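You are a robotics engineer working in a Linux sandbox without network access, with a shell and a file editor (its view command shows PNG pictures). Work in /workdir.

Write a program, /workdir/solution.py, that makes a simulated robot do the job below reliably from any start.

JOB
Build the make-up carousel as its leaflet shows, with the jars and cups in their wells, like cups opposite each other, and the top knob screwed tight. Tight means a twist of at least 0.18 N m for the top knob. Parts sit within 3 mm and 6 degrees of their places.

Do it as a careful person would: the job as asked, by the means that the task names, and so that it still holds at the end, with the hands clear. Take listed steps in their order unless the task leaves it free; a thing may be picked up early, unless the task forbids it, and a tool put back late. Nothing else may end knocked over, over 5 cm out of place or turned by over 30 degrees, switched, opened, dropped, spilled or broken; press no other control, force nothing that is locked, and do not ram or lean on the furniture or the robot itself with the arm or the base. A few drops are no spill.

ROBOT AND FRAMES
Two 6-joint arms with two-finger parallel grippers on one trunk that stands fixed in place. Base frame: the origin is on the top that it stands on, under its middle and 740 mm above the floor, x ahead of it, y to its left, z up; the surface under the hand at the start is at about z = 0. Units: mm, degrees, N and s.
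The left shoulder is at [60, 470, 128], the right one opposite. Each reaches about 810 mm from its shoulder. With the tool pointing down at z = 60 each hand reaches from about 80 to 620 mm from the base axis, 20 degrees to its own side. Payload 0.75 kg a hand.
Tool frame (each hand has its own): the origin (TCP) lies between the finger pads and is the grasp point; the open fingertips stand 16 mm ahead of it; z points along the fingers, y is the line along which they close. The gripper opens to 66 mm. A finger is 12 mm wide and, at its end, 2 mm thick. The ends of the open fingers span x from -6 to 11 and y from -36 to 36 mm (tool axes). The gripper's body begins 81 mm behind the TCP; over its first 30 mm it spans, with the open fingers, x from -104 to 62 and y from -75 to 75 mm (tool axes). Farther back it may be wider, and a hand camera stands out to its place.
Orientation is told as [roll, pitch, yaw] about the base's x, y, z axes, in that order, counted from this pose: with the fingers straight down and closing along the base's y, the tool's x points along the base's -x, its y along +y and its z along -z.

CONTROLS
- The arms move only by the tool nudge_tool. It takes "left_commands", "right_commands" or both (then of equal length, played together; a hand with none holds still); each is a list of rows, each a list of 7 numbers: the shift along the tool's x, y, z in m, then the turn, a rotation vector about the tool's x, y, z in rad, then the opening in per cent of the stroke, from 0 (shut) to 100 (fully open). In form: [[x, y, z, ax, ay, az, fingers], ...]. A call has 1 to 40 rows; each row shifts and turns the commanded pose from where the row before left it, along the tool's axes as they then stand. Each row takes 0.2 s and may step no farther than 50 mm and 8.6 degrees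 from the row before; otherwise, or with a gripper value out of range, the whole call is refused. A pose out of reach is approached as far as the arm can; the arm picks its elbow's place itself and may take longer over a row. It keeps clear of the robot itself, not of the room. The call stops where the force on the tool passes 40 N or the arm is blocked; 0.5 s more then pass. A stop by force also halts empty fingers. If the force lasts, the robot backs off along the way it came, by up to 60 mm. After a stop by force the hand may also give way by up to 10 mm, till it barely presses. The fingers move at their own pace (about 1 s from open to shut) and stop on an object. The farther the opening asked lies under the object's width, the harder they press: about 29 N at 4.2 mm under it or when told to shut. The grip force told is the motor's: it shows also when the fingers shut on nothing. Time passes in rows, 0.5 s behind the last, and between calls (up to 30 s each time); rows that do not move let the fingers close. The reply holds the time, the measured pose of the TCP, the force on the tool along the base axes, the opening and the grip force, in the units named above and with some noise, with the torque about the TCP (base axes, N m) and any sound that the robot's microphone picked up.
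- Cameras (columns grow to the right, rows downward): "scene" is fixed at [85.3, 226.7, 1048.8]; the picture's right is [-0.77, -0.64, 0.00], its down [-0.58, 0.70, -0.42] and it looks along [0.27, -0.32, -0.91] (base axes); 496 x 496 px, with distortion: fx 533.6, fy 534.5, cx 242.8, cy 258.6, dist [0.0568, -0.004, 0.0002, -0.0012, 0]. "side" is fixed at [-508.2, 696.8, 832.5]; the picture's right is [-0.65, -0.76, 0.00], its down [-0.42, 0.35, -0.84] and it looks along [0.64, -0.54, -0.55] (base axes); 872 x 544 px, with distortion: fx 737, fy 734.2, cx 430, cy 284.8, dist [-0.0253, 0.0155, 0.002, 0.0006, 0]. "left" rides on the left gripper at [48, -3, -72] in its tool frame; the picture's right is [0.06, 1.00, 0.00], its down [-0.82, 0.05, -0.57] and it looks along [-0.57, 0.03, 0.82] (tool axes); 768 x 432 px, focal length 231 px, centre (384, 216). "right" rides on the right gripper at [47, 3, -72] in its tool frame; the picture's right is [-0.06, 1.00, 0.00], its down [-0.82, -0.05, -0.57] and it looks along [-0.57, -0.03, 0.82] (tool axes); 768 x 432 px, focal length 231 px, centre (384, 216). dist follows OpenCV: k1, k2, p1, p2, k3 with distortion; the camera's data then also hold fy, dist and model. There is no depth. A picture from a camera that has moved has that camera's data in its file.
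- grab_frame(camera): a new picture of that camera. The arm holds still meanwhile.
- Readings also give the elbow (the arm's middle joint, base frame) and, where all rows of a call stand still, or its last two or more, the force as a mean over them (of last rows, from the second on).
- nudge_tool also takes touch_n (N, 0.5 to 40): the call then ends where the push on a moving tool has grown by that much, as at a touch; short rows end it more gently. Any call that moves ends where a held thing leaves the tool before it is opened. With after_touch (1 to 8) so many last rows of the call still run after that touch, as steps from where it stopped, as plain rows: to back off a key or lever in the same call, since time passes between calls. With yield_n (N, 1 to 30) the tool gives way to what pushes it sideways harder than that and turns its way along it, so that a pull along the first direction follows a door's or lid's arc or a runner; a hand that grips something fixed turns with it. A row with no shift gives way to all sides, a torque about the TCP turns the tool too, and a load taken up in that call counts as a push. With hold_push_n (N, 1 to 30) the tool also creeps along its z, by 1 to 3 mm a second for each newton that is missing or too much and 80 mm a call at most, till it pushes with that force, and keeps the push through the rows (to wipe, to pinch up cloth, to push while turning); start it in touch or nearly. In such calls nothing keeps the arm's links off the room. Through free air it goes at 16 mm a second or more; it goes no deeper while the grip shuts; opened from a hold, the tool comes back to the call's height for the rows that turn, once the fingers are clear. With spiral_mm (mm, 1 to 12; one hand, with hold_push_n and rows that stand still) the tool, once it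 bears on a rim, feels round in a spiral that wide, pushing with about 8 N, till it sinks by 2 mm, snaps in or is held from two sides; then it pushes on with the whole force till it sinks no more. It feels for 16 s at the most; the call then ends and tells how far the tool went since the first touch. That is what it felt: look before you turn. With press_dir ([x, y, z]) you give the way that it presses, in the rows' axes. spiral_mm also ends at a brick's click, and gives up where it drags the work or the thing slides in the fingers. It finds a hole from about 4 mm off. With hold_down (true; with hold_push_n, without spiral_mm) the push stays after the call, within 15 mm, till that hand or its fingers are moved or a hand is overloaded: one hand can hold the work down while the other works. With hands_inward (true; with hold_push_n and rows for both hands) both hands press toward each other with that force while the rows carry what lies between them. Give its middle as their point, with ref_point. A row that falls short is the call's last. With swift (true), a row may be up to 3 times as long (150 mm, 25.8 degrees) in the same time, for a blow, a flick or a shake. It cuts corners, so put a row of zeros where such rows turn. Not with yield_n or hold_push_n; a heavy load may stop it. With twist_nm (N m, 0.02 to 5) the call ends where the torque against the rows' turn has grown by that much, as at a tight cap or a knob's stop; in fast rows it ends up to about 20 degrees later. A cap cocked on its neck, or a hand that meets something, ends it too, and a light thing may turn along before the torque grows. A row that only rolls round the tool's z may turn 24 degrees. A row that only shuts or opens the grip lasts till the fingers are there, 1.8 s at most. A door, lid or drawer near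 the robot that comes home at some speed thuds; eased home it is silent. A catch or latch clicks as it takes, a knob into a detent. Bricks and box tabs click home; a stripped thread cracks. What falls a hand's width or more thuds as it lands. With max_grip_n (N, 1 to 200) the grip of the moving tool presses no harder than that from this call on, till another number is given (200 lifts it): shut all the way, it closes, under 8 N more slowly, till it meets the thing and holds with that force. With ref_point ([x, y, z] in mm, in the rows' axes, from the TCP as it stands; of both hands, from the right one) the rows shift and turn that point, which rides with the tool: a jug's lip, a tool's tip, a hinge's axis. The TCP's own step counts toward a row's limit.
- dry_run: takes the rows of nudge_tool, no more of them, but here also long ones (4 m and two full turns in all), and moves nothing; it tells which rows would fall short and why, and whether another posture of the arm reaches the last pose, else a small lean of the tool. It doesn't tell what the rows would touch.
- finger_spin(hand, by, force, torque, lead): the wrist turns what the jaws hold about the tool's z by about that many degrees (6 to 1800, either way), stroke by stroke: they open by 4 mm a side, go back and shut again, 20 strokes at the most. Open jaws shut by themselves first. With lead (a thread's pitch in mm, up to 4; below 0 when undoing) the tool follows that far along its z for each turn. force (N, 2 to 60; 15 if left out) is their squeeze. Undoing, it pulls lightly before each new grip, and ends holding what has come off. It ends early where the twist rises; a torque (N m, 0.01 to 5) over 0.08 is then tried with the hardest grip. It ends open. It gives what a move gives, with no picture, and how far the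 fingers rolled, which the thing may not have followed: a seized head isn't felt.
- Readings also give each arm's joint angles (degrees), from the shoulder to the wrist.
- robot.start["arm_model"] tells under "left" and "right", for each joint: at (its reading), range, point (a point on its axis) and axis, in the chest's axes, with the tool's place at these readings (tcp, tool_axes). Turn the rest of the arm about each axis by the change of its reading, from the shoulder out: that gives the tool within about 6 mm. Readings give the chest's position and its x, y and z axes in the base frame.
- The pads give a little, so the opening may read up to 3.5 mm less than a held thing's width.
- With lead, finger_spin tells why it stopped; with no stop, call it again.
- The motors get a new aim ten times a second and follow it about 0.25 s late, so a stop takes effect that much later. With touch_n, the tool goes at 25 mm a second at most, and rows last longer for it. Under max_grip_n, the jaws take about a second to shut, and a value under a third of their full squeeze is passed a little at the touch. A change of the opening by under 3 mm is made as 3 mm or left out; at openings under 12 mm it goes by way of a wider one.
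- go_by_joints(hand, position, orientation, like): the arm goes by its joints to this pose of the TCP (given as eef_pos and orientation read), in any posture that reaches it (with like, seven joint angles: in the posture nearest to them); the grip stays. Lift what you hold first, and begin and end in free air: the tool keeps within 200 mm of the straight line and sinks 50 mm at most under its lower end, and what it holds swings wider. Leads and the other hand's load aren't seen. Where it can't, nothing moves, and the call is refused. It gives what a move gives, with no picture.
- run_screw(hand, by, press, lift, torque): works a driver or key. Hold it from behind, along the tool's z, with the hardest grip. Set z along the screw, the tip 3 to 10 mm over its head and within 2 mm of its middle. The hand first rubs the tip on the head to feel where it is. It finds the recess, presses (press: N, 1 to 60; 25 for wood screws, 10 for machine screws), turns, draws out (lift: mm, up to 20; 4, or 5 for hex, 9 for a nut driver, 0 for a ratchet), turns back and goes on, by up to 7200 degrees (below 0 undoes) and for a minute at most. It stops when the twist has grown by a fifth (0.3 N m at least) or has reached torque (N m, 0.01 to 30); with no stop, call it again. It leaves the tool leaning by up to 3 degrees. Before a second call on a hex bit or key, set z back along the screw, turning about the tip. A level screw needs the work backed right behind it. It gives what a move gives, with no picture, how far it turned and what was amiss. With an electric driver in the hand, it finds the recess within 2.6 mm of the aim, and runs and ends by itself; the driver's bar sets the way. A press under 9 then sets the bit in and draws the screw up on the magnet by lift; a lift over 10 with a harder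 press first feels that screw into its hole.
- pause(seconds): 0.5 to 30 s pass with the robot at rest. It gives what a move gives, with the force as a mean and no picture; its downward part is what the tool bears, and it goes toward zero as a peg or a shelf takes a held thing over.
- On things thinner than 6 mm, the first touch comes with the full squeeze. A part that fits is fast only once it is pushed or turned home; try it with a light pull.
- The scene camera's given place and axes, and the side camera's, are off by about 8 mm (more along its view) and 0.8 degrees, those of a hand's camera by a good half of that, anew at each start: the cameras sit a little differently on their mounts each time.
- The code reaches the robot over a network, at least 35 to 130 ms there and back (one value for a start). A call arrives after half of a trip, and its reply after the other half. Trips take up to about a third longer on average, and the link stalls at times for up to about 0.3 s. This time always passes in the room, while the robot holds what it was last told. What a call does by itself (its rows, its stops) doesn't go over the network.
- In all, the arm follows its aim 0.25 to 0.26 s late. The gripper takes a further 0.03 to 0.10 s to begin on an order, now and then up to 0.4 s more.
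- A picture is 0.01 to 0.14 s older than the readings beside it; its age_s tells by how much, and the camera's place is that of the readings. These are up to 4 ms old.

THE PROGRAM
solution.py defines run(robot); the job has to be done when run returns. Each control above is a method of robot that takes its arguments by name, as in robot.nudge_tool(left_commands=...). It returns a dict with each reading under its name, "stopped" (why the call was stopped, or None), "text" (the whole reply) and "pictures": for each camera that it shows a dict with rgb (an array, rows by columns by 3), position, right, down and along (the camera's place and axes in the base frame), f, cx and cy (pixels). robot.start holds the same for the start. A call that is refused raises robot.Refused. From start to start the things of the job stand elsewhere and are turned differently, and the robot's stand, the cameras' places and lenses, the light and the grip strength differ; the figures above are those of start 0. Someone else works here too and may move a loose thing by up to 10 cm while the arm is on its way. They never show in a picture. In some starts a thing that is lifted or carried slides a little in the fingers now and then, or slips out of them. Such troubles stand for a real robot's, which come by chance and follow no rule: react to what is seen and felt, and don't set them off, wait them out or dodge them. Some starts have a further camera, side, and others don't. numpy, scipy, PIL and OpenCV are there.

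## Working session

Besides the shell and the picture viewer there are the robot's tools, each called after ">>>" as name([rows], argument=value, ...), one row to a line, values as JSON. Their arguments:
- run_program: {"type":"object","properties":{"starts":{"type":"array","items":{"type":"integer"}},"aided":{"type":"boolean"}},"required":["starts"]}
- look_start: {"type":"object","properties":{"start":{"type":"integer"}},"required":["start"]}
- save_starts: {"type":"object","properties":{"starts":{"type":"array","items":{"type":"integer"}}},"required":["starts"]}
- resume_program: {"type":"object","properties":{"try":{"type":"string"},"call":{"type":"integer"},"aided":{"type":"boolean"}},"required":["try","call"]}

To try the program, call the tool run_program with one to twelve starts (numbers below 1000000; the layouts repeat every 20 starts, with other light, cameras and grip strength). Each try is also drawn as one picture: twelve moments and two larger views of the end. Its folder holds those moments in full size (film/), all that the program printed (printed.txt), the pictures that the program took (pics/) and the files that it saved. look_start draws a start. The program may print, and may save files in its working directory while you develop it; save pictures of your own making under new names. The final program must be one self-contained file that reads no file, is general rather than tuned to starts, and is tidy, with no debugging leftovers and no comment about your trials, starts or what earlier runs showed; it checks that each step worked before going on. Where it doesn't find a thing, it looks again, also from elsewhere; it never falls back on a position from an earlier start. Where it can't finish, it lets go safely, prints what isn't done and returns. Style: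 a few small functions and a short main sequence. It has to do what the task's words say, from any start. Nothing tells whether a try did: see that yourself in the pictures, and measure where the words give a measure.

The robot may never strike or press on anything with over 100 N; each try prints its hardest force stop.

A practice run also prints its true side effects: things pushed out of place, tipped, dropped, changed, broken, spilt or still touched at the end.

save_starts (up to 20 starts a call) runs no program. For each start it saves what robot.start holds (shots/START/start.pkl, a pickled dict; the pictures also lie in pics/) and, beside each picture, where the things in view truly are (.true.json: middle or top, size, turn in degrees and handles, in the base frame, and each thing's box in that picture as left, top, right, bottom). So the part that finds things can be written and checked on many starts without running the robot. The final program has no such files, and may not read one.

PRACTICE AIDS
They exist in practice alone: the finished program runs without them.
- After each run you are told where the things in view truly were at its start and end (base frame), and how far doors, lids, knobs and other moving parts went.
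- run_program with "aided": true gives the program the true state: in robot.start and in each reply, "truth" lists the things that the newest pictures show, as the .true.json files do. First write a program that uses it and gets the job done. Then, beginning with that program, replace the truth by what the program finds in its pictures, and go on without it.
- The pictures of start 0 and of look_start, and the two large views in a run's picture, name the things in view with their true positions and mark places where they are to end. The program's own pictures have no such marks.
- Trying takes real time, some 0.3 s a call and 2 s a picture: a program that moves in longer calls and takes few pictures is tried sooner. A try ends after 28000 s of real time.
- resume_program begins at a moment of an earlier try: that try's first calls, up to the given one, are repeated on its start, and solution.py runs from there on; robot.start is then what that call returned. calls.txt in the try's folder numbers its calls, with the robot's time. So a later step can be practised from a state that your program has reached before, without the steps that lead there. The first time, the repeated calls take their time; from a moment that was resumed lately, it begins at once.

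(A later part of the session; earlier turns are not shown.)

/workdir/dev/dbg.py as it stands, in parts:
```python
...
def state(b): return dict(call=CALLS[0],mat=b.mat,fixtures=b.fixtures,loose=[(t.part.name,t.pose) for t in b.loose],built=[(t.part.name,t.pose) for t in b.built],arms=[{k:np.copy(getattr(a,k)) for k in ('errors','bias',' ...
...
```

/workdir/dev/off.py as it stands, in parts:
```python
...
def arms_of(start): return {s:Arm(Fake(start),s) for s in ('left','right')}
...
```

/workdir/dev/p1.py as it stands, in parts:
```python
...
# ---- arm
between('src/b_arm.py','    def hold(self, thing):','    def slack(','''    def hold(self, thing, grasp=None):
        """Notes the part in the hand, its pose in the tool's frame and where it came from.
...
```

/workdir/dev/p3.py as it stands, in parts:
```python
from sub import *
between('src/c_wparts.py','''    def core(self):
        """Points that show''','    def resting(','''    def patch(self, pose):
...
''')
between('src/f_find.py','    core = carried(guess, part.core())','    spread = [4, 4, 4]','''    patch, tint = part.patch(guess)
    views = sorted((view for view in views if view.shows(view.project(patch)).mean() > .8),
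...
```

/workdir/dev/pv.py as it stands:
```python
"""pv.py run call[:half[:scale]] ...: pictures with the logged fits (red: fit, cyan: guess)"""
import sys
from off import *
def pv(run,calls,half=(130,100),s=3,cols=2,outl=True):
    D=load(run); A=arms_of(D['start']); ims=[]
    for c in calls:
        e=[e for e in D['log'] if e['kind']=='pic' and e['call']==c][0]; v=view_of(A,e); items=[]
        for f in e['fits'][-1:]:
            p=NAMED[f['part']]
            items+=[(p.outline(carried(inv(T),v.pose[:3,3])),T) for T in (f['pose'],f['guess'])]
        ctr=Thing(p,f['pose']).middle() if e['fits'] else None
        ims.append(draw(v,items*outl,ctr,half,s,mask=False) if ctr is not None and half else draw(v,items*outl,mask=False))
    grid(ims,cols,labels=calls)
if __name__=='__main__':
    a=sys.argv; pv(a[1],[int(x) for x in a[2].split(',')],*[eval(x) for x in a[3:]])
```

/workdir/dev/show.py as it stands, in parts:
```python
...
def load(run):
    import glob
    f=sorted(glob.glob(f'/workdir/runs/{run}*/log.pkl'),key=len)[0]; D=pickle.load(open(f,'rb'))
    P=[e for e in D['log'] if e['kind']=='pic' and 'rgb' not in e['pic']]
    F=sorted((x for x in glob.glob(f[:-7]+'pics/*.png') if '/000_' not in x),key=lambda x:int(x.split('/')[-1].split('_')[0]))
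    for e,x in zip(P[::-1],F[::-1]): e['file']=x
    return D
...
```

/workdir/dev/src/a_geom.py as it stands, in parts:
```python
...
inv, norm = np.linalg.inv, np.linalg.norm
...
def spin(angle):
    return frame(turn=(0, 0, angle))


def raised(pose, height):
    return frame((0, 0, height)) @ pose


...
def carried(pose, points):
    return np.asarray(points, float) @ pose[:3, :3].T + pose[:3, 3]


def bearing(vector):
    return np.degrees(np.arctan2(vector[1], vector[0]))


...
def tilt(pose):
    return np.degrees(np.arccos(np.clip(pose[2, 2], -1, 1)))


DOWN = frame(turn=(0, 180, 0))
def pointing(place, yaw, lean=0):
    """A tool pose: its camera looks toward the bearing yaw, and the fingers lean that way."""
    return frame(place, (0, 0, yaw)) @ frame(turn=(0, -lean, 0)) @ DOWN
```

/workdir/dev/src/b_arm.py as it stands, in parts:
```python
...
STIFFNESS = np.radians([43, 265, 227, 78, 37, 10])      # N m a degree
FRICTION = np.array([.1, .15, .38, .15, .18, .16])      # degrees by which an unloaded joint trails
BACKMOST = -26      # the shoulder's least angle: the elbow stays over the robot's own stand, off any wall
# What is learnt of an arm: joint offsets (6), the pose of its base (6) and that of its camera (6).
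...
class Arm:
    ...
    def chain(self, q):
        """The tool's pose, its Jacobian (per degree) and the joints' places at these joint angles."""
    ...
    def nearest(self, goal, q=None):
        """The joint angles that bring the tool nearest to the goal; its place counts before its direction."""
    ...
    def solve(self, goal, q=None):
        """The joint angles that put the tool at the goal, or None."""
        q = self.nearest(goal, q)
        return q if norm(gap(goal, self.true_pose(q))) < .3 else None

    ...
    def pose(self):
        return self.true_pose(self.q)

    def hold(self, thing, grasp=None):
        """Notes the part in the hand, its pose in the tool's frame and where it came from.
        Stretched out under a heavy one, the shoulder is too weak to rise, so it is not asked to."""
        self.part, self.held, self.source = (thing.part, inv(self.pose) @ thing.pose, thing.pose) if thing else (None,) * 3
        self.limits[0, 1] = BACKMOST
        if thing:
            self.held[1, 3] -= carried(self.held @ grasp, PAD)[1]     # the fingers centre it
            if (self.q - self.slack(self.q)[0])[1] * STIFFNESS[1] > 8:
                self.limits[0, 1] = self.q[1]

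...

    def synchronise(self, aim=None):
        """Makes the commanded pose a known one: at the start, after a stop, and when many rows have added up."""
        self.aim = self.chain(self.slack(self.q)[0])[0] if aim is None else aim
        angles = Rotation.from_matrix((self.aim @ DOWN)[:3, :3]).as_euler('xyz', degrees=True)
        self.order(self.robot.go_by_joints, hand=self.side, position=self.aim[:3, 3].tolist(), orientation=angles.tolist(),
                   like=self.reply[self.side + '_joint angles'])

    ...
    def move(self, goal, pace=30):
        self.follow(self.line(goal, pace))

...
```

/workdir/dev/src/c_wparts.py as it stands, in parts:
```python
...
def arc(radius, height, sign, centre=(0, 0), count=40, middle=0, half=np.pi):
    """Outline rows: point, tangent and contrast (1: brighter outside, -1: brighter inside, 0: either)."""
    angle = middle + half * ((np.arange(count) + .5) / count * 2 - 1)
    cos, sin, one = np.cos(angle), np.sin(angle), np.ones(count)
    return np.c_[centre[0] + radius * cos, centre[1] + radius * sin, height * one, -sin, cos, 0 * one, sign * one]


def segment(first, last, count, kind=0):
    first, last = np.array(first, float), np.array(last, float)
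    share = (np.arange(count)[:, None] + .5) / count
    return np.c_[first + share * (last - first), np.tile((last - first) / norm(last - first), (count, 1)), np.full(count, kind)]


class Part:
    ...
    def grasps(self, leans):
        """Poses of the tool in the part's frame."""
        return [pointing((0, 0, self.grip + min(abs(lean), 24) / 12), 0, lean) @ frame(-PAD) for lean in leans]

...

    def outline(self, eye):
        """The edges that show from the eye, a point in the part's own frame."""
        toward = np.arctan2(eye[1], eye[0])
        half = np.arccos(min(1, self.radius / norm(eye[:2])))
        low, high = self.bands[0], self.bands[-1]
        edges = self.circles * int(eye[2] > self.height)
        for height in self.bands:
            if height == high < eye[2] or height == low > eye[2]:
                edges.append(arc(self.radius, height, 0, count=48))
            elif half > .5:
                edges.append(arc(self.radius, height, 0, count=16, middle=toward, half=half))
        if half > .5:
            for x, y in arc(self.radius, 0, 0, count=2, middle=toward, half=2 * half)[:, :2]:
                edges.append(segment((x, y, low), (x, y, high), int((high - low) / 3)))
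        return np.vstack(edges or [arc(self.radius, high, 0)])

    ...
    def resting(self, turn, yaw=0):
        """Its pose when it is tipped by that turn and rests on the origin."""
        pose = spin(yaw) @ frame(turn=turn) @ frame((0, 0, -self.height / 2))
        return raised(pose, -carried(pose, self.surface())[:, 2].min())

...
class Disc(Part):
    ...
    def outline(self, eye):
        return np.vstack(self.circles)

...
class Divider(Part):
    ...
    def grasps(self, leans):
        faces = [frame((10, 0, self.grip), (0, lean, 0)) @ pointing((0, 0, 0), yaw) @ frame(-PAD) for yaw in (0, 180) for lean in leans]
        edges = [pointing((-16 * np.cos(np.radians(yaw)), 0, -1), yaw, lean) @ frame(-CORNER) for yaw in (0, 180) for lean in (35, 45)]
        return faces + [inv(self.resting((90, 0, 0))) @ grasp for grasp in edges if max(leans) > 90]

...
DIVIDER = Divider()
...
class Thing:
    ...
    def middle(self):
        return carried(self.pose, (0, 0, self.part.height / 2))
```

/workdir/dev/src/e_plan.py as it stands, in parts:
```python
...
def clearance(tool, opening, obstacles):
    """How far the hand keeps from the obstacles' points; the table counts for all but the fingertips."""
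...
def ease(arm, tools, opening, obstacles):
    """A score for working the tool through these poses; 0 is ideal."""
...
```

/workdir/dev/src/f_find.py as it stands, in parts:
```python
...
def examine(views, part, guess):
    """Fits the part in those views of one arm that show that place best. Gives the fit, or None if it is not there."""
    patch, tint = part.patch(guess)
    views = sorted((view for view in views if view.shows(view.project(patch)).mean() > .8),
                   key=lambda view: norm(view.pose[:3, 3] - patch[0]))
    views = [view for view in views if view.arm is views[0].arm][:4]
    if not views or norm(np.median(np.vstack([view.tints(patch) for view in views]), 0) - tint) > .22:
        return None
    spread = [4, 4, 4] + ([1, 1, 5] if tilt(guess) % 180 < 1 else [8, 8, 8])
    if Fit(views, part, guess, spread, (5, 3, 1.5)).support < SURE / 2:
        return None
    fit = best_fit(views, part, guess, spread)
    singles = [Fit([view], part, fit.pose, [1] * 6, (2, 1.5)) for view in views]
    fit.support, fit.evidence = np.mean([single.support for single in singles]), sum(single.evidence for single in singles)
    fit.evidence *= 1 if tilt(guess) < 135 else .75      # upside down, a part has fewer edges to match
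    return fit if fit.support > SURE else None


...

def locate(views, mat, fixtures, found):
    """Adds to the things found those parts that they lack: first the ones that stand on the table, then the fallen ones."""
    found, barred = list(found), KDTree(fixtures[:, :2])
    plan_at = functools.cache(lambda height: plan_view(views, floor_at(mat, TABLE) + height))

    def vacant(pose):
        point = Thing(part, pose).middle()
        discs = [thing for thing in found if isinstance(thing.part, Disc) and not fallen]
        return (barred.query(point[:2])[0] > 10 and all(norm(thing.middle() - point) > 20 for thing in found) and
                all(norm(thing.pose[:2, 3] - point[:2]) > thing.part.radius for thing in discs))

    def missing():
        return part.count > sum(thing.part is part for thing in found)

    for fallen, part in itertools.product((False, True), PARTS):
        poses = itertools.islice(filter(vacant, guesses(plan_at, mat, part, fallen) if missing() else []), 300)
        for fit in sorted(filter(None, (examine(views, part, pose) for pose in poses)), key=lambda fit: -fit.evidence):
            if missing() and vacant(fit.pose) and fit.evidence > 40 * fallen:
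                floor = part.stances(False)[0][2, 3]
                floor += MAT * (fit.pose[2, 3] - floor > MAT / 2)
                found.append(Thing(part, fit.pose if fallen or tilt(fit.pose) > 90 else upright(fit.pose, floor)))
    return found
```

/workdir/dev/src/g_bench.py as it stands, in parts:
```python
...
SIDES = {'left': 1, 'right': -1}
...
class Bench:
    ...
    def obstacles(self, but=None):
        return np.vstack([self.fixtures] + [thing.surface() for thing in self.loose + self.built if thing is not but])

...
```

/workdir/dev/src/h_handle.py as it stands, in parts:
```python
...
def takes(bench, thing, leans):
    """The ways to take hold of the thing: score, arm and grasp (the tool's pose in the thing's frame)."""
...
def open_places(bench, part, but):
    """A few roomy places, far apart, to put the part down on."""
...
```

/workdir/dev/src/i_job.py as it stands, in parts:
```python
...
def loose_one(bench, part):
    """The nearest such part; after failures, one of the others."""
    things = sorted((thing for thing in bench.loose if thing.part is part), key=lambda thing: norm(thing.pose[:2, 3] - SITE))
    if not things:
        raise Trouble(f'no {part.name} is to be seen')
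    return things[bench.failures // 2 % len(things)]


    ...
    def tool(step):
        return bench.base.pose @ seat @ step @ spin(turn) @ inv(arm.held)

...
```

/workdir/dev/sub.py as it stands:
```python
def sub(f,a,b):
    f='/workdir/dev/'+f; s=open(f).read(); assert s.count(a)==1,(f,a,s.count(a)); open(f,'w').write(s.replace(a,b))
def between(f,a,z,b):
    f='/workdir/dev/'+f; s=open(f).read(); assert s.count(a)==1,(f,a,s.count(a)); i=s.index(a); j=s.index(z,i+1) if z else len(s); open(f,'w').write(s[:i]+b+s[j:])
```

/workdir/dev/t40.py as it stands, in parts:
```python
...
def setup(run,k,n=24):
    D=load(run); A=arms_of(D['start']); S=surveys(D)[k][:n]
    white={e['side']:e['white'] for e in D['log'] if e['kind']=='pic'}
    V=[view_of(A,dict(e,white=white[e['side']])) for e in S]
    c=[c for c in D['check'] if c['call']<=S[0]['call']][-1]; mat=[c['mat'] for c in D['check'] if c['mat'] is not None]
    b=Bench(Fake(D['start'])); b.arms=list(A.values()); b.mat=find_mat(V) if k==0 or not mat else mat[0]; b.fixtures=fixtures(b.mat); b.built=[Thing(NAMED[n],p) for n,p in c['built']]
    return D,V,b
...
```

>>> run_program(starts=[14,17,33,4])

```text
start 14: the program ran to its end; ended at 3557 s after 1844 calls; force stops 0; side effects: none; picture: runs/028_start14/film.png
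truly, at the start (base frame, mm): carousel foot middle [445.0, -95.0, 91.0], turned -88.0 degrees; bearing ring middle [175.0, 121.0, 5.0], turned 67.0 degrees; spacer sleeve middle [428.0, 333.0, 16.0], turned 17.0 degrees; collar middle [378.0, 14.0, 13.0], turned -22.0 degrees; large tier middle [425.0, 140.0, 39.0], turned -90.0 degrees; small tier middle [404.0, -304.0, 29.0], turned -92.0 degrees; divider middle [365.0, -435.0, 31.0], turned -90.0 degrees; powder jar middle [280.0, 45.0, 23.0], turned -90.0 degrees; tall cup middle [292.0, -199.0, 27.0], turned -11.0 degrees; divider middle [410.0, -435.0, 31.0], turned -90.0 degrees; powder jar middle [307.0, -46.0, 23.0], turned 85.0 degrees; low cup middle [373.0, -202.0, 21.0], turned -6.0 degrees; divider middle [455.0, -435.0, 31.0], turned -90.0 degrees; powder jar middle [280.0, 175.0, 23.0], turned -90.0 degrees; tall cup middle [195.0, -415.0, 19.0], turned 143.0 degrees; divider middle [500.0, -435.0, 31.0], turned -90.0 degrees
truly, at the end (base frame, mm): carousel foot middle [145.0, 0.0, 83.0], turned -49.0 degrees; bearing ring middle [145.0, -1.0, 19.0], turned 51.0 degrees; spacer sleeve middle [145.0, 0.0, 94.0], turned 105.0 degrees; collar middle [145.0, -1.0, 148.0], turned 94.0 degrees; large tier middle [145.0, -1.0, 55.0], turned -64.0 degrees; small tier middle [146.0, 0.0, 123.0], turned -63.0 degrees; divider middle [123.0, 43.0, 48.0], turned 117.0 degrees; powder jar middle [127.0, -54.0, 42.0], turned -171.0 degrees; tall cup middle [159.0, 40.0, 125.0], turned -21.0 degrees; divider middle [190.0, 21.0, 48.0], turned -154.0 degrees; powder jar middle [93.0, 17.0, 42.0], turned 7.0 degrees; low cup middle [187.0, -14.0, 119.0], turned -70.0 degrees; divider middle [168.0, -45.0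, 48.0], turned 116.0 degrees; powder jar middle [197.0, -18.0, 42.0], turned 154.0 degrees; tall cup middle [132.0, -41.0, 125.0], turned -5.0 degrees; divider middle [101.0, -23.0, 48.0], turned -154.0 degrees
.....................................................................................................................................................................................................................................................................................................................................................................................................................................................................................................................................................................................................................................................................................................................................................................................................................................................................................................................................................................................................................................................................................................................................
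SUMMARY t 3557.2 cpu 550 steps 20
209#91 DROP foot [453.5 -91.3 72.4]
213#93 set down: dropped
442#210 set down: the foot cannot be brought to a free place
684#329 set down: the foot cannot be brought to a free place
857#415 pick bearing ring: the bearing ring is no longer there
1016#499 DROP large tier [282.1 63.5 128.3]
1019#501 insert large tier: dropped
1221#617 survey 42 lacks powder jar
1324#662 DROP divider [265.1 -221.2 79.6]
1326#664 insert divider: dropped
1378#704 rearrange divider [167.0 -301.1 2.3] 90.35
1445#724 rearrange divider [192.4 -299.6 33.9] 90.04
1582#790 held divider [-0.4 0.6 -3.3 -0.7 -0.5 0.2] 1.00
1827#909 DROP powder jar [288.2 42.5 72.1]
1829#911 insert powder jar: dropped
1933#965 pick powder jar: the left arm was stopped: stopped in row 8 (left hand): the held thing left the tool; the commanded pose is no
2220#1108 held powder jar [0.2 0.5 -2.9 0.4 -0.2 0.0] 0.91
2332#1162 held small tier [0.0 -0.0 -6.5 0.1 0.0 0.1] 0.81
2375#1186 DROP tall cup [299.6 -197.5 69.2]
2378#1188 insert tall cup: dropped
2586#1297 DROP low cup [365.5 -186.4 65.9]
2589#1299 insert low cup: dropped
2705#1368 rearrange low cup [251.5 -478.5 6.4] 27.67
2733#1381 DROP low cup [368.5 -169.1 39.3]
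2735#1383 set down: dropped
2878#1466 held collar [0.1 -1.0 -2.3 2.1 0.8 -0.0] 0.86
2941#1501 DROP top knob [152.6 2.0 159.4]
2944#1503 insert top knob: dropped
3068#1581 survey 28 lacks

start 17: the program ran to its end; ended at 1817 s after 916 calls; force stops 0; side effects: none; picture: runs/028_start17/film.png
truly, at the start (base frame, mm): carousel foot middle [390.0, 15.0, 91.0], turned -90.0 degrees; bearing ring middle [368.0, 385.0, 13.0], turned 163.0 degrees; spacer sleeve middle [484.0, 378.0, 16.0], turned -125.0 degrees; collar middle [357.0, 120.0, 13.0], turned -49.0 degrees; large tier middle [425.0, 240.0, 39.0], turned -90.0 degrees; small tier middle [440.0, -185.0, 29.0], turned -90.0 degrees; divider middle [365.0, -335.0, 31.0], turned -90.0 degrees; powder jar middle [280.0, 145.0, 23.0], turned -90.0 degrees; tall cup middle [309.0, -125.0, 27.0], turned -26.0 degrees; divider middle [410.0, -335.0, 31.0], turned -90.0 degrees; powder jar middle [271.0, 196.0, 23.0], turned 120.0 degrees; low cup middle [290.0, -183.0, 21.0], turned -90.0 degrees; divider middle [455.0, -335.0, 31.0], turned -90.0 degrees; powder jar middle [280.0, 275.0, 23.0], turned -90.0 degrees; tall cup middle [181.0, -303.0, 19.0], turned 10.0 degrees; divider middle [500.0, -335.0, 31.0], turned -90.0 degrees
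truly, at the end (base frame, mm): carousel foot middle [330.0, -13.0, 102.0], turned -111.0 degrees; bearing ring middle [368.0, 385.0, 13.0], turned 163.0 degrees; spacer sleeve middle [484.0, 378.0, 16.0], turned -125.0 degrees; collar middle [357.0, 120.0, 13.0], turned -49.0 degrees; large tier middle [425.0, 240.0, 39.0], turned -90.0 degrees; small tier middle [440.0, -185.0, 29.0], turned -90.0 degrees; divider middle [365.0, -335.0, 31.0], turned -90.0 degrees; powder jar middle [280.0, 145.0, 23.0], turned -90.0 degrees; tall cup middle [309.0, -125.0, 27.0], turned -26.0 degrees; divider middle [410.0, -335.0, 31.0], turned -90.0 degrees; powder jar middle [271.0, 196.0, 23.0], turned 120.0 degrees; low cup middle [290.0, -183.0, 21.0], turned -90.0 degrees; divider middle [455.0, -335.0, 31.0], turned -90.0 degrees; powder jar middle [280.0, 275.0, 23.0], turned -90.0 degrees; tall cup middle [181.0, -303.0, 19.0], turned 10.0 degrees; divider middle [500.0, -335.0, 31.0], turned -90.0 degrees
8) div(363,-330,11) div(408,-330,11) div(453,-330,11) div(498,-329,11) rin(361,388,8) tal(305,-121,8) low(287,-179,8) low(285,-309,8) jar(274,146,8) jar(213,414,0) jar(265,197,8) jar(273,276,8) sle(476,381,8) col(351,122,8) tal(179,-299,0) kno(249,-30,41/113)
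!! 1786#907 survey 42 lacks
 pick foot right [312.8 -19.5 8.0] tilt 0.00 lean 0.00 yaw 60.52 t 1786.20
   sight #911 [-0.4 1.3 2.0 -0.0 0.0 -0.0] 0.42 0.96
!! 1807#911 pick foot: the foot is no longer there
Trouble: the foot is no longer there.
Not done: large tier, small tier, foot, divider, bearing ring, tall cup, low cup, powder jar, top knob, spacer sleeve, collar, tightening the knob.



................................................................................................................................................................................................................................................................................................................................................................................................................................................................................................................................................................................................................................................................................................................................................................................................................................................................................................................................................................................................................................................................................................................................................................................................................................................
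SUMMARY t 1816.8 cpu 419 steps 1
222#94 DROP foot [305.1 3.3 79.2]
225#96 set down: dropped
439#212 survey 42 lacks top knob
472#222 pick foot: the fingers did not get the foot
696#339 survey 42 lacks top knob
724#348 pick foot: the fingers did not get the foot
935#465 survey 42 lacks
944#469 pick foot: the foot is no longer there
1151#585 survey 42 lacks top knob
1175#589 pick foot: the foot is no longer there
1321#667 survey 28 lacks
1341#671 pick foot: the foot is no longer there
1554#787 survey 42 lacks top knob
1574#791 pick foot: the foot is no longer there
1786#907 survey 42 lacks
1807#911 pick foot: the foot is no longer there

start 33: the program ran to its end; ended at 1274 s after 604 calls; force stops 0; side effects: none; picture: runs/028_start33/film.png
truly, at the start (base frame, mm): carousel foot middle [390.0, 15.0, 91.0], turned -90.0 degrees; bearing ring middle [380.0, 387.0, 13.0], turned 110.0 degrees; spacer sleeve middle [440.0, 390.0, 16.0], turned -90.0 degrees; collar middle [282.0, 15.0, 13.0], turned 60.0 degrees; large tier middle [425.0, 240.0, 39.0], turned -90.0 degrees; small tier middle [418.0, -184.0, 29.0], turned -150.0 degrees; divider middle [365.0, -335.0, 31.0], turned -90.0 degrees; powder jar middle [280.0, 145.0, 23.0], turned -90.0 degrees; tall cup middle [290.0, -115.0, 27.0], turned -90.0 degrees; divider middle [410.0, -335.0, 31.0], turned -90.0 degrees; powder jar middle [280.0, 210.0, 23.0], turned -90.0 degrees; low cup middle [277.0, -197.0, 21.0], turned 136.0 degrees; divider middle [455.0, -335.0, 31.0], turned -90.0 degrees; powder jar middle [296.0, 264.0, 23.0], turned -162.0 degrees; tall cup middle [230.0, -362.0, 23.0], turned -100.0 degrees; divider middle [500.0, -335.0, 31.0], turned -90.0 degrees
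truly, at the end (base frame, mm): carousel foot middle [161.0, 3.0, 83.0], turned -33.0 degrees; bearing ring middle [161.0, 4.0, 19.0], turned 21.0 degrees; spacer sleeve middle [440.0, 390.0, 16.0], turned -90.0 degrees; collar middle [282.0, 15.0, 13.0], turned 60.0 degrees; large tier middle [161.0, 4.0, 55.0], turned 102.0 degrees; small tier middle [418.0, -184.0, 29.0], turned -150.0 degrees; divider middle [111.0, -7.0, 48.0], turned 13.0 degrees; powder jar middle [280.0, 145.0, 23.0], turned -90.0 degrees; tall cup middle [290.0, -115.0, 27.0], turned -90.0 degrees; divider middle [151.0, 52.0, 48.0], turned -77.0 degrees; powder jar middle [280.0, 210.0, 23.0], turned -90.0 degrees; low cup middle [277.0, -197.0, 21.0], turned 136.0 degrees; divider middle [172.0, -44.0, 48.0], turned 102.0 degrees; powder jar middle [296.0, 264.0, 23.0], turned -162.0 degrees; tall cup middle [230.0, -362.0, 23.0], turned -100.0 degrees; divider middle [346.0, -77.0, 10.0], turned 101.0 degrees
-291,0) jar(202,410,0) jar(280,142,8) jar(296,261,8) jar(280,207,8) kno(286,-44,8) sle(440,387,8) col(282,12,8) div(326,-81,10/89) tal(238,-363,4/19)
 plan divider None None cpu 0.01
!! 1238#599 rearrange divider [326.9 -81.8 9.9] 89.52
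!! 1238#599 survey: no hand can get at the divider
Trouble: no hand can get at the divider.
Not done: small tier, divider, tall cup, low cup, powder jar, top knob, spacer sleeve, collar, tightening the knob.



................................................................................................................................................................................................................................................................................................................................................................................................................................................................................................................................................................................................................................................................................................................................................................................................................................................................................................................................................................................................................................................................................................................................................................................................................................................
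SUMMARY t 1273.7 cpu 343 steps 7
463#225 held divider [0.3 0.6 -3.4 -0.8 0.3 0.4] 1.00
667#317 DROP divider [370.7 -174.8 82.8]
669#319 insert divider: dropped
722#359 rearrange divider [326.4 -82.0 10.3] 89.62
722#359 survey: no hand can get at the divider
808#399 rearrange divider [326.5 -82.0 10.3] 89.95
808#399 survey: no hand can get at the divider
896#439 rearrange divider [326.7 -82.0 10.1] 90.21
896#439 survey: no hand can get at the divider
984#479 rearrange divider [326.8 -81.5 10.5] 91.11
984#479 survey: no hand can get at the divider
1072#519 rearrange divider [326.9 -81.7 10.6] 91.32
1072#519 survey: no hand can get at the divider
1155#559 rearrange divider [365.8 -74.5 10.3] 88.83
1155#559 survey: no hand can get at the divider
1238#599 rearrange divider [326.9 -81.8 9.9] 89.52
1238#599 survey: no hand can get at the divider

start 4: the program ran to its end; ended at 1292 s after 634 calls; force stops 0; side effects: none; picture: runs/028_start4/film.png
truly, at the start (base frame, mm): carousel foot middle [421.0, 31.0, 91.0], turned -62.0 degrees; bearing ring middle [374.0, 409.0, 13.0], turned 50.0 degrees; spacer sleeve middle [479.0, 405.0, 16.0], turned 176.0 degrees; collar middle [272.0, 77.0, 13.0], turned -90.0 degrees; large tier middle [425.0, 240.0, 39.0], turned -90.0 degrees; small tier middle [440.0, -185.0, 29.0], turned -90.0 degrees; divider middle [365.0, -335.0, 31.0], turned -90.0 degrees; powder jar middle [278.0, 18.0, 23.0], turned 16.0 degrees; tall cup middle [314.0, -133.0, 27.0], turned -13.0 degrees; divider middle [410.0, -335.0, 31.0], turned -90.0 degrees; powder jar middle [280.0, 210.0, 23.0], turned -90.0 degrees; low cup middle [297.0, -229.0, 21.0], turned 174.0 degrees; divider middle [455.0, -335.0, 31.0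], turned -90.0 degrees; powder jar middle [280.0, 275.0, 23.0], turned -90.0 degrees; tall cup middle [119.0, -328.0, 19.0], turned 101.0 degrees; divider middle [500.0, -335.0, 31.0], turned -90.0 degrees
truly, at the end (base frame, mm): carousel foot middle [358.0, 34.0, 104.0], turned -96.0 degrees; bearing ring middle [374.0, 409.0, 13.0], turned 50.0 degrees; spacer sleeve middle [479.0, 405.0, 16.0], turned 176.0 degrees; collar middle [272.0, 77.0, 13.0], turned -90.0 degrees; large tier middle [425.0, 240.0, 39.0], turned -90.0 degrees; small tier middle [440.0, -185.0, 29.0], turned -90.0 degrees; divider middle [365.0, -335.0, 31.0], turned -90.0 degrees; powder jar middle [271.0, 14.0, 22.0], turned 13.0 degrees; tall cup middle [314.0, -133.0, 27.0], turned -13.0 degrees; divider middle [410.0, -335.0, 31.0], turned -90.0 degrees; powder jar middle [280.0, 210.0, 23.0], turned -90.0 degrees; low cup middle [297.0, -229.0, 21.0], turned 174.0 degrees; divider middle [455.0, -335.0, 31.0], turned -90.0 degrees; powder jar middle [280.0, 275.0, 23.0], turned -90.0 degrees; tall cup middle [119.0, -328.0, 19.0], turned 101.0 degrees; divider middle [500.0, -335.0, 31.0], turned -90.0 degrees
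v(495,-335,11) rin(371,408,8) tal(113,-327,0) tal(309,-132,8) low(274,-365,8) low(292,-228,8) jar(282,376,8) jar(277,275,8) jar(277,209,8) kno(286,-75,8) sle(475,404,8) col(268,76,8) foo(437,-185,5/1) jar(267,14,0)
!! 1261#619 survey 28 lacks
 pick foot right [437.5 -185.6 5.3] tilt 1.78 lean 0.00 yaw -19.97 t 1261.80
   sight #623 [-0.3 -0.1 -4.5 -0.1 -0.6 -0.0] 1.00 0.96
   settle 1 [0.1 1.0 1.0]
   sight #626 [0.1 0.0 0.4 -0.7 -0.9 0.0] 1.00 0.86
   move [0.6 -0.4 -0.3] [1.1 0.6 -0.3]
   grip 0.00 26.20
!! 1281#628 pick foot: the fingers did not get the foot
Trouble: the fingers did not get the foot.
Not done: large tier, small tier, foot, divider, bearing ring, tall cup, low cup, powder jar, top knob, spacer sleeve, collar, tightening the knob.



................................................................................................................................................................................................................................................................................................................................................................................................................................................................................................................................................................................................................................................................................................................................................................................................................................................................................................................................................................................................................................................................................................................................................................................................................................................
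SUMMARY t 1292.3 cpu 304 steps 1
228#97 DROP foot [342.0 39.2 80.4]
230#99 set down: dropped
377#177 survey 28 lacks
393#184 pick foot: the foot is no longer there
613#300 survey 42 lacks
633#307 pick foot: the foot is no longer there
734#354 pick foot: the foot is no longer there
840#403 pick foot: the fingers did not get the foot
951#455 pick foot: the fingers did not get the foot
1095#534 survey 28 lacks
1113#541 pick foot: the foot is no longer there
1261#619 survey 28 lacks
1281#628 pick foot: the fingers did not get the foot
```

```bash
cd /workdir/dev; grep -a '^survey\|sight\|grip \|pick\|!!' ../runs/028_start4/printed.txt | sed 's/lar(.*sma([^)]*)//; s/div([^)]*) //g' | cut -c1-230 | head -40
```

```text
survey 26 pictures [241.5 -403.5] [520.5 433.5]  foo(417,30,8) rin(371,408,8) tal(114,-326,0) tal(309,-132,8) low(292,-228,8) low(274,-366,8) jar(277,210,8) jar(274,17,8) jar(281,376,8) jar(276,275,8) kno(285,-75,8) sle(475,404,8)
 pick foot left [417.5 30.6 8.0] tilt 0.00 lean 24.00 yaw -60.00 t 159.00
   sight #87 [-0.9 0.1 -0.1 0.0 0.0 0.0] 0.94 0.53
   sight #93 [0.4 -0.0 -0.2 0.1 0.0 -0.0] 0.95 0.58
   grip 7.60 32.70
!! 228#97 DROP foot [342.0 39.2 80.4]
!! 230#99 set down: dropped
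survey 28 pictures [241.5 -403.5] [520.5 433.5]  foo(334,31,8) rin(371,408,8) tal(114,-326,0) tal(310,-133,8) low(274,-366,8) low(292,-228,8) jar(282,377,8) jar(277,275,8) jar(276,209,8) kno(286,-75,8) sle(476,404,8) col(268,77,8)
!! 377#177 survey 28 lacks
 pick foot left [334.8 31.7 8.0] tilt 0.00 lean 0.00 yaw 39.81 t 377.10
   sight #184 [0.5 -1.3 1.4 0.1 -0.1 -0.0] 0.46 0.90
!! 393#184 pick foot: the foot is no longer there
survey 42 pictures [241.5 -403.5] [520.5 433.5]  foo(334,30,8) rin(371,408,8) tal(309,-132,8) tal(114,-327,0) low(292,-228,8) low(274,-366,8) jar(276,209,8) jar(276,274,8) jar(282,376,8) kno(285,-75,8) sle(475,404,8) col(268,76,8)
!! 613#300 survey 42 lacks
 pick foot left [334.5 30.8 8.0] tilt 0.00 lean 0.00 yaw -160.41 t 613.10
   sight #307 [1.1 1.0 2.3 -0.0 -0.0 -0.0] 0.39 0.89
!! 633#307 pick foot: the foot is no longer there
survey 14 pictures [241.5 -403.5] [520.5 433.5]  foo(334,30,8) rin(371,409,8) tal(309,-132,8) tal(114,-327,0) low(292,-228,8) low(274,-366,8) jar(277,210,8) jar(277,274,8) jar(282,376,8) jar(263,12,8) kno(286,-75,8) sle(476,404,8)
 pick foot left [334.6 30.6 8.0] tilt 0.00 lean 0.00 yaw 59.89 t 698.00
   sight #354 [0.1 0.7 1.5 0.1 -0.1 -0.0] 0.47 0.89
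!! 734#354 pick foot: the foot is no longer there
survey 14 pictures [241.5 -403.5] [520.5 433.5]  rin(371,408,8) tal(309,-132,8) low(292,-228,8) low(274,-366,8) jar(277,274,8) jar(282,377,8) jar(276,210,8) jar(267,14,0) kno(286,-75,8) sle(476,404,8) col(268,77,8) foo(438,-183,5/
 pick foot right [438.0 -183.6 5.2] tilt 1.26 lean 0.00 yaw 20.23 t 795.70
   sight #398 [-0.8 -1.1 -4.3 0.3 -0.2 -0.0] 1.00 0.96
   sight #401 [0.1 0.2 0.6 0.1 -0.3 -0.0] 1.00 0.85
   grip 0.00 25.60
!! 840#403 pick foot: the fingers did not get the foot
survey 14 pictures [241.5 -403.5] [520.5 433.5]  rin(371,409,8) tal(309,-132,8) low(292,-228,8) low(275,-366,8) jar(281,376,8) jar(276,274,8) jar(277,209,8) jar(266,14,0) kno(286,-75,8) sle(475,404,8) col(268,77,8) foo(438,-183,5/
 pick foot right [438.2 -183.3 5.1] tilt 1.18 lean 0.00 yaw 40.09 t 903.30
   sight #448 [-1.0 -0.6 -4.2 -0.1 -0.1 0.0] 1.00 0.96
   sight #453 [-0.2 -0.2 0.4 0.7 -0.8 -0.0] 1.00 0.86
   grip 0.00 25.70
!! 951#455 pick foot: the fingers did not get the foot
survey 28 pictures [241.5 -403.5] [520.5 433.5]  foo(335,31,8) rin(371,408,8) tal(113,-327,0) tal(310,-132,8) low(274,-366,8) low(293,-228,8) jar(282,377,8) jar(277,274,8) jar(276,209,8) kno(286,-75,8) sle(476,404,8) col(268,76,8)
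!! 1095#534 survey 28 lacks
 pick foot left [335.2 31.7 8.0] tilt 0.00 lean 0.00 yaw -140.02 t 1095.80
   sight #541 [-0.2 1.5 1.3 0.0 -0.0 -0.0] 0.36 0.89
!! 1113#541 pick foot: the foot is no longer there
survey 28 pictures [241.5 -403.5] [520.5 433.5]  rin(371,408,8) tal(113,-327,0) tal(309,-132,8) low(274,-365,8) low(292,-228,8) jar(282,376,8) jar(277,275,8) jar(277,209,8) kno(286,-75,8) sle(475,404,8) col(268,76,8) foo(437,-185,
!! 1261#619 survey 28 lacks
```

```bash
cd /workdir/dev; grep -a '^survey\|sight\|grip \|pick\|!!' ../runs/028_start17/printed.txt | sed 's/lar(.*sma([^)]*)//; s/div([^)]*) //g' | cut -c1-200 | head -24; python3 pv.py 028_start17 220,469 '(300,200)' 1 2 False
```

```text
survey 26 pictures [241.5 -400.5] [520.5 436.5]  foo(385,18,8) rin(360,388,8) tal(305,-121,8) tal(179,-299,0) low(287,-179,8) low(285,-310,8) jar(266,197,8) jar(275,147,8) jar(213,414,0) jar(274,277,8
 pick foot left [385.8 18.7 8.0] tilt 0.00 lean 12.00 yaw -60.00 t 159.70
   sight #87 [-0.3 -0.2 -0.3 0.1 0.1 0.0] 0.94 0.68
   sight #90 [0.2 -0.6 -0.4 0.1 0.2 -0.0] 0.96 0.70
   grip 7.70 33.00
!! 222#94 DROP foot [305.1 3.3 79.2]
!! 225#96 set down: dropped
survey 42 pictures [241.5 -400.5] [520.5 436.5]  foo(299,-12,8) rin(360,388,8) tal(305,-121,8) low(287,-179,8) low(285,-310,8) jar(275,146,8) jar(274,276,8) jar(213,414,0) jar(265,197,8) sle(476,381,8
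!! 439#212 survey 42 lacks top knob
 pick foot right [299.9 -12.8 8.0] tilt 0.00 lean 0.00 yaw 140.08 t 439.10
   sight #217 [0.4 -0.4 2.0 -0.0 0.1 0.0] 0.53 0.96
   sight #220 [2.6 -2.7 4.4 0.1 0.1 -0.0] 0.61 0.81
   grip 0.00 26.00
!! 472#222 pick foot: the fingers did not get the foot
survey 42 pictures [241.5 -400.5] [520.5 436.5]  rin(361,388,8) tal(305,-121,8) low(286,-179,8) low(286,-311,34/178) jar(274,147,8) jar(265,197,8) jar(273,276,8) jar(213,415,0) sle(477,381,8) col(352,
!! 696#339 survey 42 lacks top knob
 pick foot right [438.4 -181.7 5.3] tilt 1.24 lean 0.00 yaw -20.11 t 696.80
   sight #343 [-0.2 0.9 -4.0 -0.4 -0.2 0.0] 1.00 1.00
   sight #346 [0.3 -0.1 0.6 -0.0 -0.2 -0.0] 1.00 0.86
   grip 0.00 25.90
!! 724#348 pick foot: the fingers did not get the foot
survey 42 pictures [241.5 -400.5] [520.5 436.5]  foo(319,-19,0) rin(361,387,8) tal(305,-121,8) tal(179,-300,0) low(287,-179,8) low(284,-308,8) jar(275,147,8) jar(265,197,8) jar(273,276,8) jar(213,415,
!! 935#465 survey 42 lacks
 pick foot right [319.1 -19.1 0.0] tilt 0.00 lean 0.00 yaw -20.01 t 935.70
```

View /tmp/m.png

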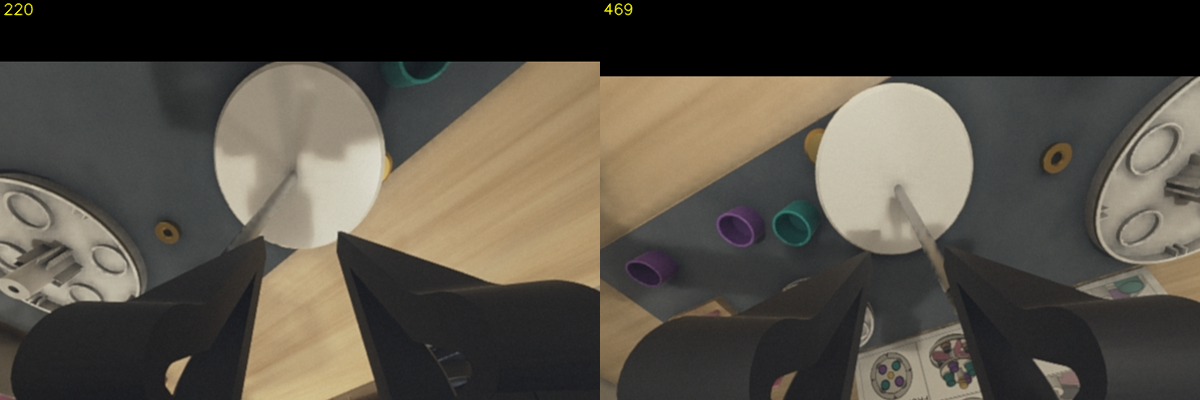

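```bash
cd /workdir/dev; cat > t45.py <<'EOF'
from t40 import *
D,V,b=setup('028_start33',1,99)
for a in b.arms: a.q=a.nearest(pointing((310,380*SIDES[a.side],235),0))
F=locate(V,b.mat,b.fixtures,b.built); b.loose=F[len(b.built):]; print(*map(short,b.loose))
pickle.dump(state(b),open('/tmp/s33.pkl','wb'))
t=loose_one(b,DIVIDER); ob=b.obstacles(t)
for arm in b.arms:
  for g in DIVIDER.grasps([135])[-4:]:
    for s in (0,180):
        T=t.pose@spin(s)@g
        if tilt(T@DOWN)<62: print(arm.side,T[:3,3],round(tilt(T@DOWN)),round(bearing(-T[:,0])),round(clearance(T,64,ob),1),arm.solve(T),ease(arm,[T,raised(T,45)],64,ob))
w=takes(b,t,range(-135,136,15)); print([(round(x[0],1),x[1].side) for x in w]); print(open_places(b,DIVIDER,t) and [p[:3,3] for p in open_places(b,DIVIDER,t)])
for _,arm,g in w:
    r=[]
    for p in open_places(b,DIVIDER,t):
        for yaw in range(0,360,45):
            for s in (0,180):
                T=p@DIVIDER.resting((0,90,0),yaw)@spin(s)@g
                if tilt(T@DOWN)<62: r.append((round(clearance(T,46,ob)),arm.solve(T) is not None))
    print(arm.side,r)
EOF
python3 t45.py 2>&1 | cut -c1-700
```

```text
sma(418,-185,8) tal(290,-116,8) low(277,-198,8) low(173,-291,0) jar(202,410,0) jar(280,142,8) jar(296,261,8) jar(280,207,8) kno(285,-44,8) sle(440,387,8) col(282,12,8) div(326,-82,10/89) tal(238,-362,5/19)
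left [349.2 -95.9  25.7] 35 101 -4.9 None -inf
left [349.8 -99.   25.1] 45 101 -3.2 None -inf
left [342.7 -60.9  25.7] 35 -80 -2.7 [ 59.   36.7  82.2  20.8  29.5 -36.8] -inf
left [342.1 -57.8  25.1] 45 -80 -5.0 [ 57.6  34.5  91.4  50.9  18.3 -67. ] -inf
right [349.2 -95.9  25.7] 35 101 -4.9 [ 39.1  22.9 106.5  50.2  42.3 -93.9] -inf
right [349.8 -99.   25.1] 45 101 -3.2 [  35.3   23.9  110.7   68.3   44.3 -113. ] -inf
right [342.7 -60.9  25.7] 35 -80 -2.7 [ 62.4  57.8  41.4 -19.2 108.9 141.5] -inf
right [342.1 -57.8  25.1] 45 -80 -5.0 None -inf
[]
[array([396.,   3.,   8.]), array([396., 111.,   8.]), array([414., 210.,   8.]), array([162., 192.,   0.]), array([ 135., -186.,    0.]), array([189., 291.,   0.])]
```

```bash
cd /workdir/dev; grep -a 'pick foot\|set down\|!!' ../runs/028_start14/printed.txt | cut -c1-150 | head -30; sed -n '/rearrange divider \[167/,/STEP/p' ../runs/028_start14/printed.txt | cut -c1-110 | grep -av settle | head -42
```

```text
 pick foot right [452.2 -94.3 8.0] tilt 0.00 lean 12.00 yaw 40.00 t 153.20
 set down [405.0 -87.0 8.0]
!! 209#91 DROP foot [453.5 -91.3 72.4]
!! 213#93 set down: dropped
 pick foot right [453.3 -91.9 8.0] tilt 0.00 lean 12.00 yaw 40.00 t 266.40
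 set down [405.0 -87.0 8.0]
 pick foot right [405.0 -89.1 8.1] tilt 0.00 lean 0.00 yaw 124.09 t 335.00
 set down [405.0 -87.0 8.0]
 pick foot right [404.4 -89.3 8.2] tilt 0.00 lean 0.00 yaw -15.73 t 366.10
 set down [405.0 -87.0 8.0]
 pick foot right [404.2 -88.3 7.8] tilt 0.00 lean 0.00 yaw 124.39 t 403.70
 set down [405.0 -87.0 8.0]
!! 442#210 set down: the foot cannot be brought to a free place
 pick foot right [404.0 -87.8 8.0] tilt 0.00 lean 0.00 yaw -40.02 t 501.10
 set down [405.0 -87.0 8.0]
 pick foot right [405.1 -87.5 7.9] tilt 0.00 lean 0.00 yaw 139.93 t 564.40
 set down [405.0 -87.0 8.0]
 pick foot right [405.0 -88.5 8.2] tilt 0.00 lean 0.00 yaw -40.05 t 604.90
 set down [405.0 -87.0 8.0]
 pick foot right [404.3 -88.4 8.0] tilt 0.00 lean 0.00 yaw 120.05 t 645.60
 set down [405.0 -87.0 8.0]
!! 684#329 set down: the foot cannot be brought to a free place
 pick foot right [403.0 -87.9 8.0] tilt 0.00 lean 0.00 yaw -20.02 t 743.50
 set down [405.0 -78.0 8.0]
 pick foot right [405.4 -77.3 8.0] tilt 0.00 lean 12.00 yaw 40.55 t 808.60
 set down [153.0 3.0 0.0]
!! 857#415 pick bearing ring: the bearing ring is no longer there
!! 1016#499 DROP large tier [282.1 63.5 128.3]
!! 1019#501 insert large tier: dropped
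!! 1221#617 survey 42 lacks powder jar
!! 1378#704 rearrange divider [167.0 -301.1 2.3] 90.35
 pick divider right [167.0 -301.1 2.3] tilt 90.35 lean 90.00 yaw -76.04 t 1378.50
   sight #708 [0.2 0.4 -1.2 -1.0 -0.7 -0.2] 0.92 1.00
   sight #712 [-0.1 0.2 -0.4 0.1 0.1 -0.1] 0.82 1.00
   move [-1.3 -1.9 2.4] [-2.3 -1.9 6.0]
   grip 38.90 24.90
 set down [192.9 -299.1 35.7]
   held 38.9 #719 [-0.3 0.1 -2.0 0.0 -0.1 0.0] 0.91 0.81
   move [-0.8 -0.8 -0.4] [-1.2 -0.4 0.4]
   move [-0.2 -0.6 -0.4] [1.3 -0.4 -0.5]
   sight #724 [-0.2 0.1 -1.8 -0.2 -0.1 0.1] 1.00 1.00
 plan divider None None cpu 0.01
!! 1445#724 rearrange divider [192.4 -299.6 33.9] 90.04
 pick divider right [192.4 -299.6 33.9] tilt 90.04 lean 45.00 yaw 44.91 t 1445.90
   sight #728 [0.3 -1.1 -0.2 -0.0 0.1 0.1] 0.97 1.00
   sight #731 [-0.3 0.4 -0.2 -0.0 0.0 -0.4] 0.87 1.00
   move [0.6 0.1 -0.1] [2.4 3.0 0.1]
   grip 2.90 24.90
 set down [405.0 120.0 8.0]
   held 2.9 #738 [-0.1 -0.3 0.2 -0.2 -0.3 0.1] 0.97 0.32
   move [-2.1 2.3 1.8] [-0.1 -1.4 -0.9]
   move [-0.7 2.1 2.3] [-0.4 0.0 -0.2]
   sight #743 [-1.7 -1.9 0.1 0.5 -0.5 0.4] 0.98 0.78
 plan divider -3.55 0 cpu 0.54
 pick divider left [402.6 120.8 8.1] tilt 0.00 lean 10.00 yaw -134.59 t 1481.50
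   sight #750 [0.2 -1.8 0.1 -0.1 0.1 0.3] 1.00 1.00
   sight #753 [0.3 -0.4 -0.1 0.1 -0.1 0.2] 0.83 1.00
   move [0.3 -0.4 1.3] [-0.5 1.0 -0.2]
   grip 2.90 24.70
 insert [195.1 27.1 28.0] yaw 30.29
   held 2.9 #761 [0.2 0.1 -0.8 -0.1 -0.0 -0.5] 0.97 0.50
   base #761 [0.3 -1.7 -0.0 -0.1 0.1 -0.2] 0.75 0.47
   move [1.1 -0.9 0.2] [0.3 -1.4 -0.2]
   move [1.0 -0.1 -0.5] [0.4 -0.8 -0.8]
   move [0.7 -1.8 2.1] [-0.3 0.1 0.3]
   move [0.7 -1.4 2.7] [0.7 -0.7 2.0]
   base #770 [1.1 -0.8 -0.0 0.1 0.2 -0.1] 0.77 0.51
   seated #770 [-0.5 -0.2 -0.1 0.1 0.7 0.2] 0.74 0.90
STEP 4 divider call 772 t 1541.90
1378#704 rearrange divider [167.0 -301.1 2.3] 90.35
1445#724 rearrange divider [192.4 -299.6 33.9] 90.04
1582#790 held divider [-0.4 0.6 -3.3 -0.7 -0.5 0.2] 1.00
```

```bash
cd /workdir/dev; cat > p4.py <<'EOF'
from sub import *
between('src/b_arm.py','            if (self.q - self.slack(self.q)[0])[1] * STIFFNESS[1] > 8:','    def synchronise(','''            if self.torques(self.q, self.part.weight)[1] > STRENGTH:
                self.limits[0, 1] = self.q[1]

    def torques(self, q, load):
        """What the joints bear in this posture, with this load on the tool."""
        pose, jacobian, pivots = self.chain(q)
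        tcp, shoulder, elbow, wrist = pose[:3, 3], pivots[1], pivots[2], pivots[4]
        sink = np.c_[jacobian[4], -jacobian[3], np.zeros(6)] / 1000
        weights = (8, (shoulder + elbow) / 2, 1), (5.5, (elbow + wrist) / 2, 2), (6.2, .55 * wrist + .45 * tcp, 5), (load, tcp, 5)
        return sum(weight * ((at - pivots) * sink).sum(1) * (np.arange(6) <= last) for weight, at, last in weights)

    def slack(self, q):
        """The command that holds the joints at q, and how far it may stray before they move."""
        sag = self.torques(q, (self.part.weight if self.part else 0) - self.press) / STIFFNESS
        return q - sag - self.bias, FRICTION + abs(sag) * [0, .5, 0, 0, 0, 0]

''')
sub('src/b_arm.py','BACKMOST = -26','STRENGTH = 8        # N m; the shoulder cannot rise under more\nBACKMOST = -26')
EOF
python3 p4.py; cat > t46.py <<'EOF'
from off import *
import glob
for r in sorted(glob.glob('../runs/02[568]_start*')):
    D=load(r.split('/')[-1]+'/'); A=arms_of(D['start']); o=[]; prev=None
    M=[e for e in D['log'] if e['kind']=='move']
    for i,e in enumerate(M):
        if e['part']=='foot' and M[i-1]['part'] is None:
            a=A[e['side']]; j=i
            while j<len(M) and M[j]['part']=='foot': j+=1
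            lag=max((m['q'][1]-m['commands'][-1][1]) for m in M[i:j]); up=e['q0'][1]-min(m['q'][1] for m in M[i:j])
            o.append('%s %.1f up%.0f lag%.1f'%(e['side'][0],a.torques(e['q0'],6)[1],up,lag))
    c=D['check'][min(1,len(D['check'])-1)]; print(r[8:],[round(float(x['bias'][1]),2) for x in c['arms']],o)
EOF
python3 t46.py 2>&1 | cut -c1-330
```

```text
Traceback (most recent call last):
  File "/workdir/dev/t46.py", line 4, in <module>
    D=load(r.split('/')[-1]+'/'); A=arms_of(D['start']); o=[]; prev=None
  File "/workdir/dev/show.py", line 4, in load
    f=sorted(glob.glob(f'/workdir/runs/{run}*/log.pkl'),key=len)[0]; D=pickle.load(open(f,'rb'))
      ~~~~~~~~~~~~~~~~~~~~~~~~~~~~~~~~~~~~~~~~~~~~~~~~~~~~~~~~~~^^^
IndexError: list index out of range
```

```bash
cd /workdir/dev; sed -i "s#\[-1\]+'/')#[-1])#" t46.py; python3 t46.py 2>&1 | cut -c1-260
```

```text
025_start1 [-0.07, -0.0] ['r 9.1 up0 lag2.0', 'l 8.2 up0 lag1.9']
025_start2 [-0.07, -0.05] ['l 9.5 up0 lag2.3', 'r 6.9 up1 lag1.7']
025_start9 [0.03, -0.01] ['l 10.1 up0 lag3.5', 'r 5.7 up1 lag1.7']
026_start10 [0.14, 0.06] ['l 9.7 up0 lag3.3', 'r 6.7 up1 lag2.0']
026_start11 [0.02, -0.11] ['l 9.2 up0 lag2.1', 'r 8.5 up0 lag1.8']
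026_start12 [0.0, -0.06] ['l 9.6 up0 lag2.1', 'r 6.6 up1 lag1.9']
026_start14 [0.0, 0.0] ['r 9.2 up0 lag2.2', 'r 9.2 up0 lag2.2', 'r 9.2 up0 lag2.1', 'r 9.2 up0 lag2.1', 'r 9.1 up-0 lag2.1', 'r 9.2 up0 lag2.1', 'r 9.2 up0 lag2.1', 'r 9.2 up0 lag2.2', 'r 9.2 up0 lag2.2', 'r 9.2 up0 lag2.0', 'r 9.2 up-0 lag2.1', 'r 9.2 up0 lag
026_start15 [0.03, 0.06] ['r 9.3 up0 lag2.3', 'l 7.2 up1 lag1.8']
026_start17 [-0.07, -0.0] ['l 9.6 up0 lag2.8', 'r 6.8 up1 lag1.8']
026_start19 [-0.02, -0.09] ['r 9.1 up0 lag1.9', 'l 8.0 up0 lag1.8']
026_start22 [0.11, 0.03] ['l 9.5 up0 lag2.1', 'r 6.8 up1 lag1.9']
026_start27 [-0.03, -0.08] ['l 9.3 up0 lag2.0', 'r 5.4 up1 lag2.0']
026_start33 [-0.02, -0.09] ['l 9.7 up0 lag2.2', 'r 6.8 up1 lag1.8']
026_start4 [0.04, -0.03] ['l 9.2 up0 lag2.0', 'r 6.7 up1 lag1.8', 'r 8.0 up1 lag2.0']
026_start8 [-0.02, 0.03] ['r 9.5 up0 lag2.2', 'l 6.5 up1 lag1.8']
028_start14 [0.0, -0.15] ['r 9.2 up-0 lag2.1', 'r 9.3 up0 lag2.1', 'r 9.1 up-0 lag1.9', 'r 9.1 up-0 lag2.2', 'r 9.1 up0 lag2.0', 'r 9.1 up-0 lag2.3', 'r 9.1 up0 lag2.1', 'r 9.1 up-0 lag1.9', 'r 9.1 up-0 lag2.1', 'r 9.1 up-0 lag2.7', 'r 8.8 up1 lag1.9']
028_start17 [0.0, 0.0] ['l 9.6 up0 lag1.8']
028_start33 [0.01, -0.04] ['l 9.7 up0 lag2.3', 'r 7.5 up1 lag1.9']
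028_start4 [0.0, 0.0] ['l 9.2 up0 lag2.0']
```

```bash
cd /workdir/dev; cat > p5.py <<'EOF'
from sub import *
sub('src/c_wparts.py','''    def outline(self, eye):
        return np.vstack(self.circles)
''','''    def outline(self, eye):
        sides = arc(self.width / 2, 0, 0, count=2, middle=np.arctan2(eye[1], eye[0]))[:, :2]
        post = [segment((x, y, 26), (x, y, 140), 24) for x, y in sides if self.height > 140]
        return np.vstack(self.circles + post)
''')
sub('src/f_find.py',"([1, 1, 5] if tilt(guess) % 180 < 1 else [8, 8, 8])","([1, 1, 5] if tilt(guess) % 180 < 1 and not isinstance(part, Disc) else [8, 8, 8])")
between('src/f_find.py','    def vacant(pose):','    def missing','''    def vacant(pose):
        point = Thing(part, pose).middle()
        discs = [thing for thing in found if isinstance(thing.part, Disc)]
        return (barred.query(point[:2])[0] > 10 and all(norm(thing.middle() - point) > 20 for thing in found) and
                not any(under(disc, pose, 6 if fallen else 99) for disc in discs))

''')
sub('src/f_find.py','def locate(','''def under(disc, pose, height):
    """Whether the pose is within the disc's rim, and less than this high over its underside."""
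    x, y, z = carried(inv(disc.pose), pose[:3, 3])
    return np.hypot(x, y) < disc.part.radius and -6 < z < height


def locate(''')
sub('src/f_find.py',"fit.pose if fallen or tilt(fit.pose) > 90 else","fit.pose if fallen or tilt(fit.pose) > 3 else")
EOF
grep -n "def under" src/f_find.py; echo
```

```text
(no output)
```

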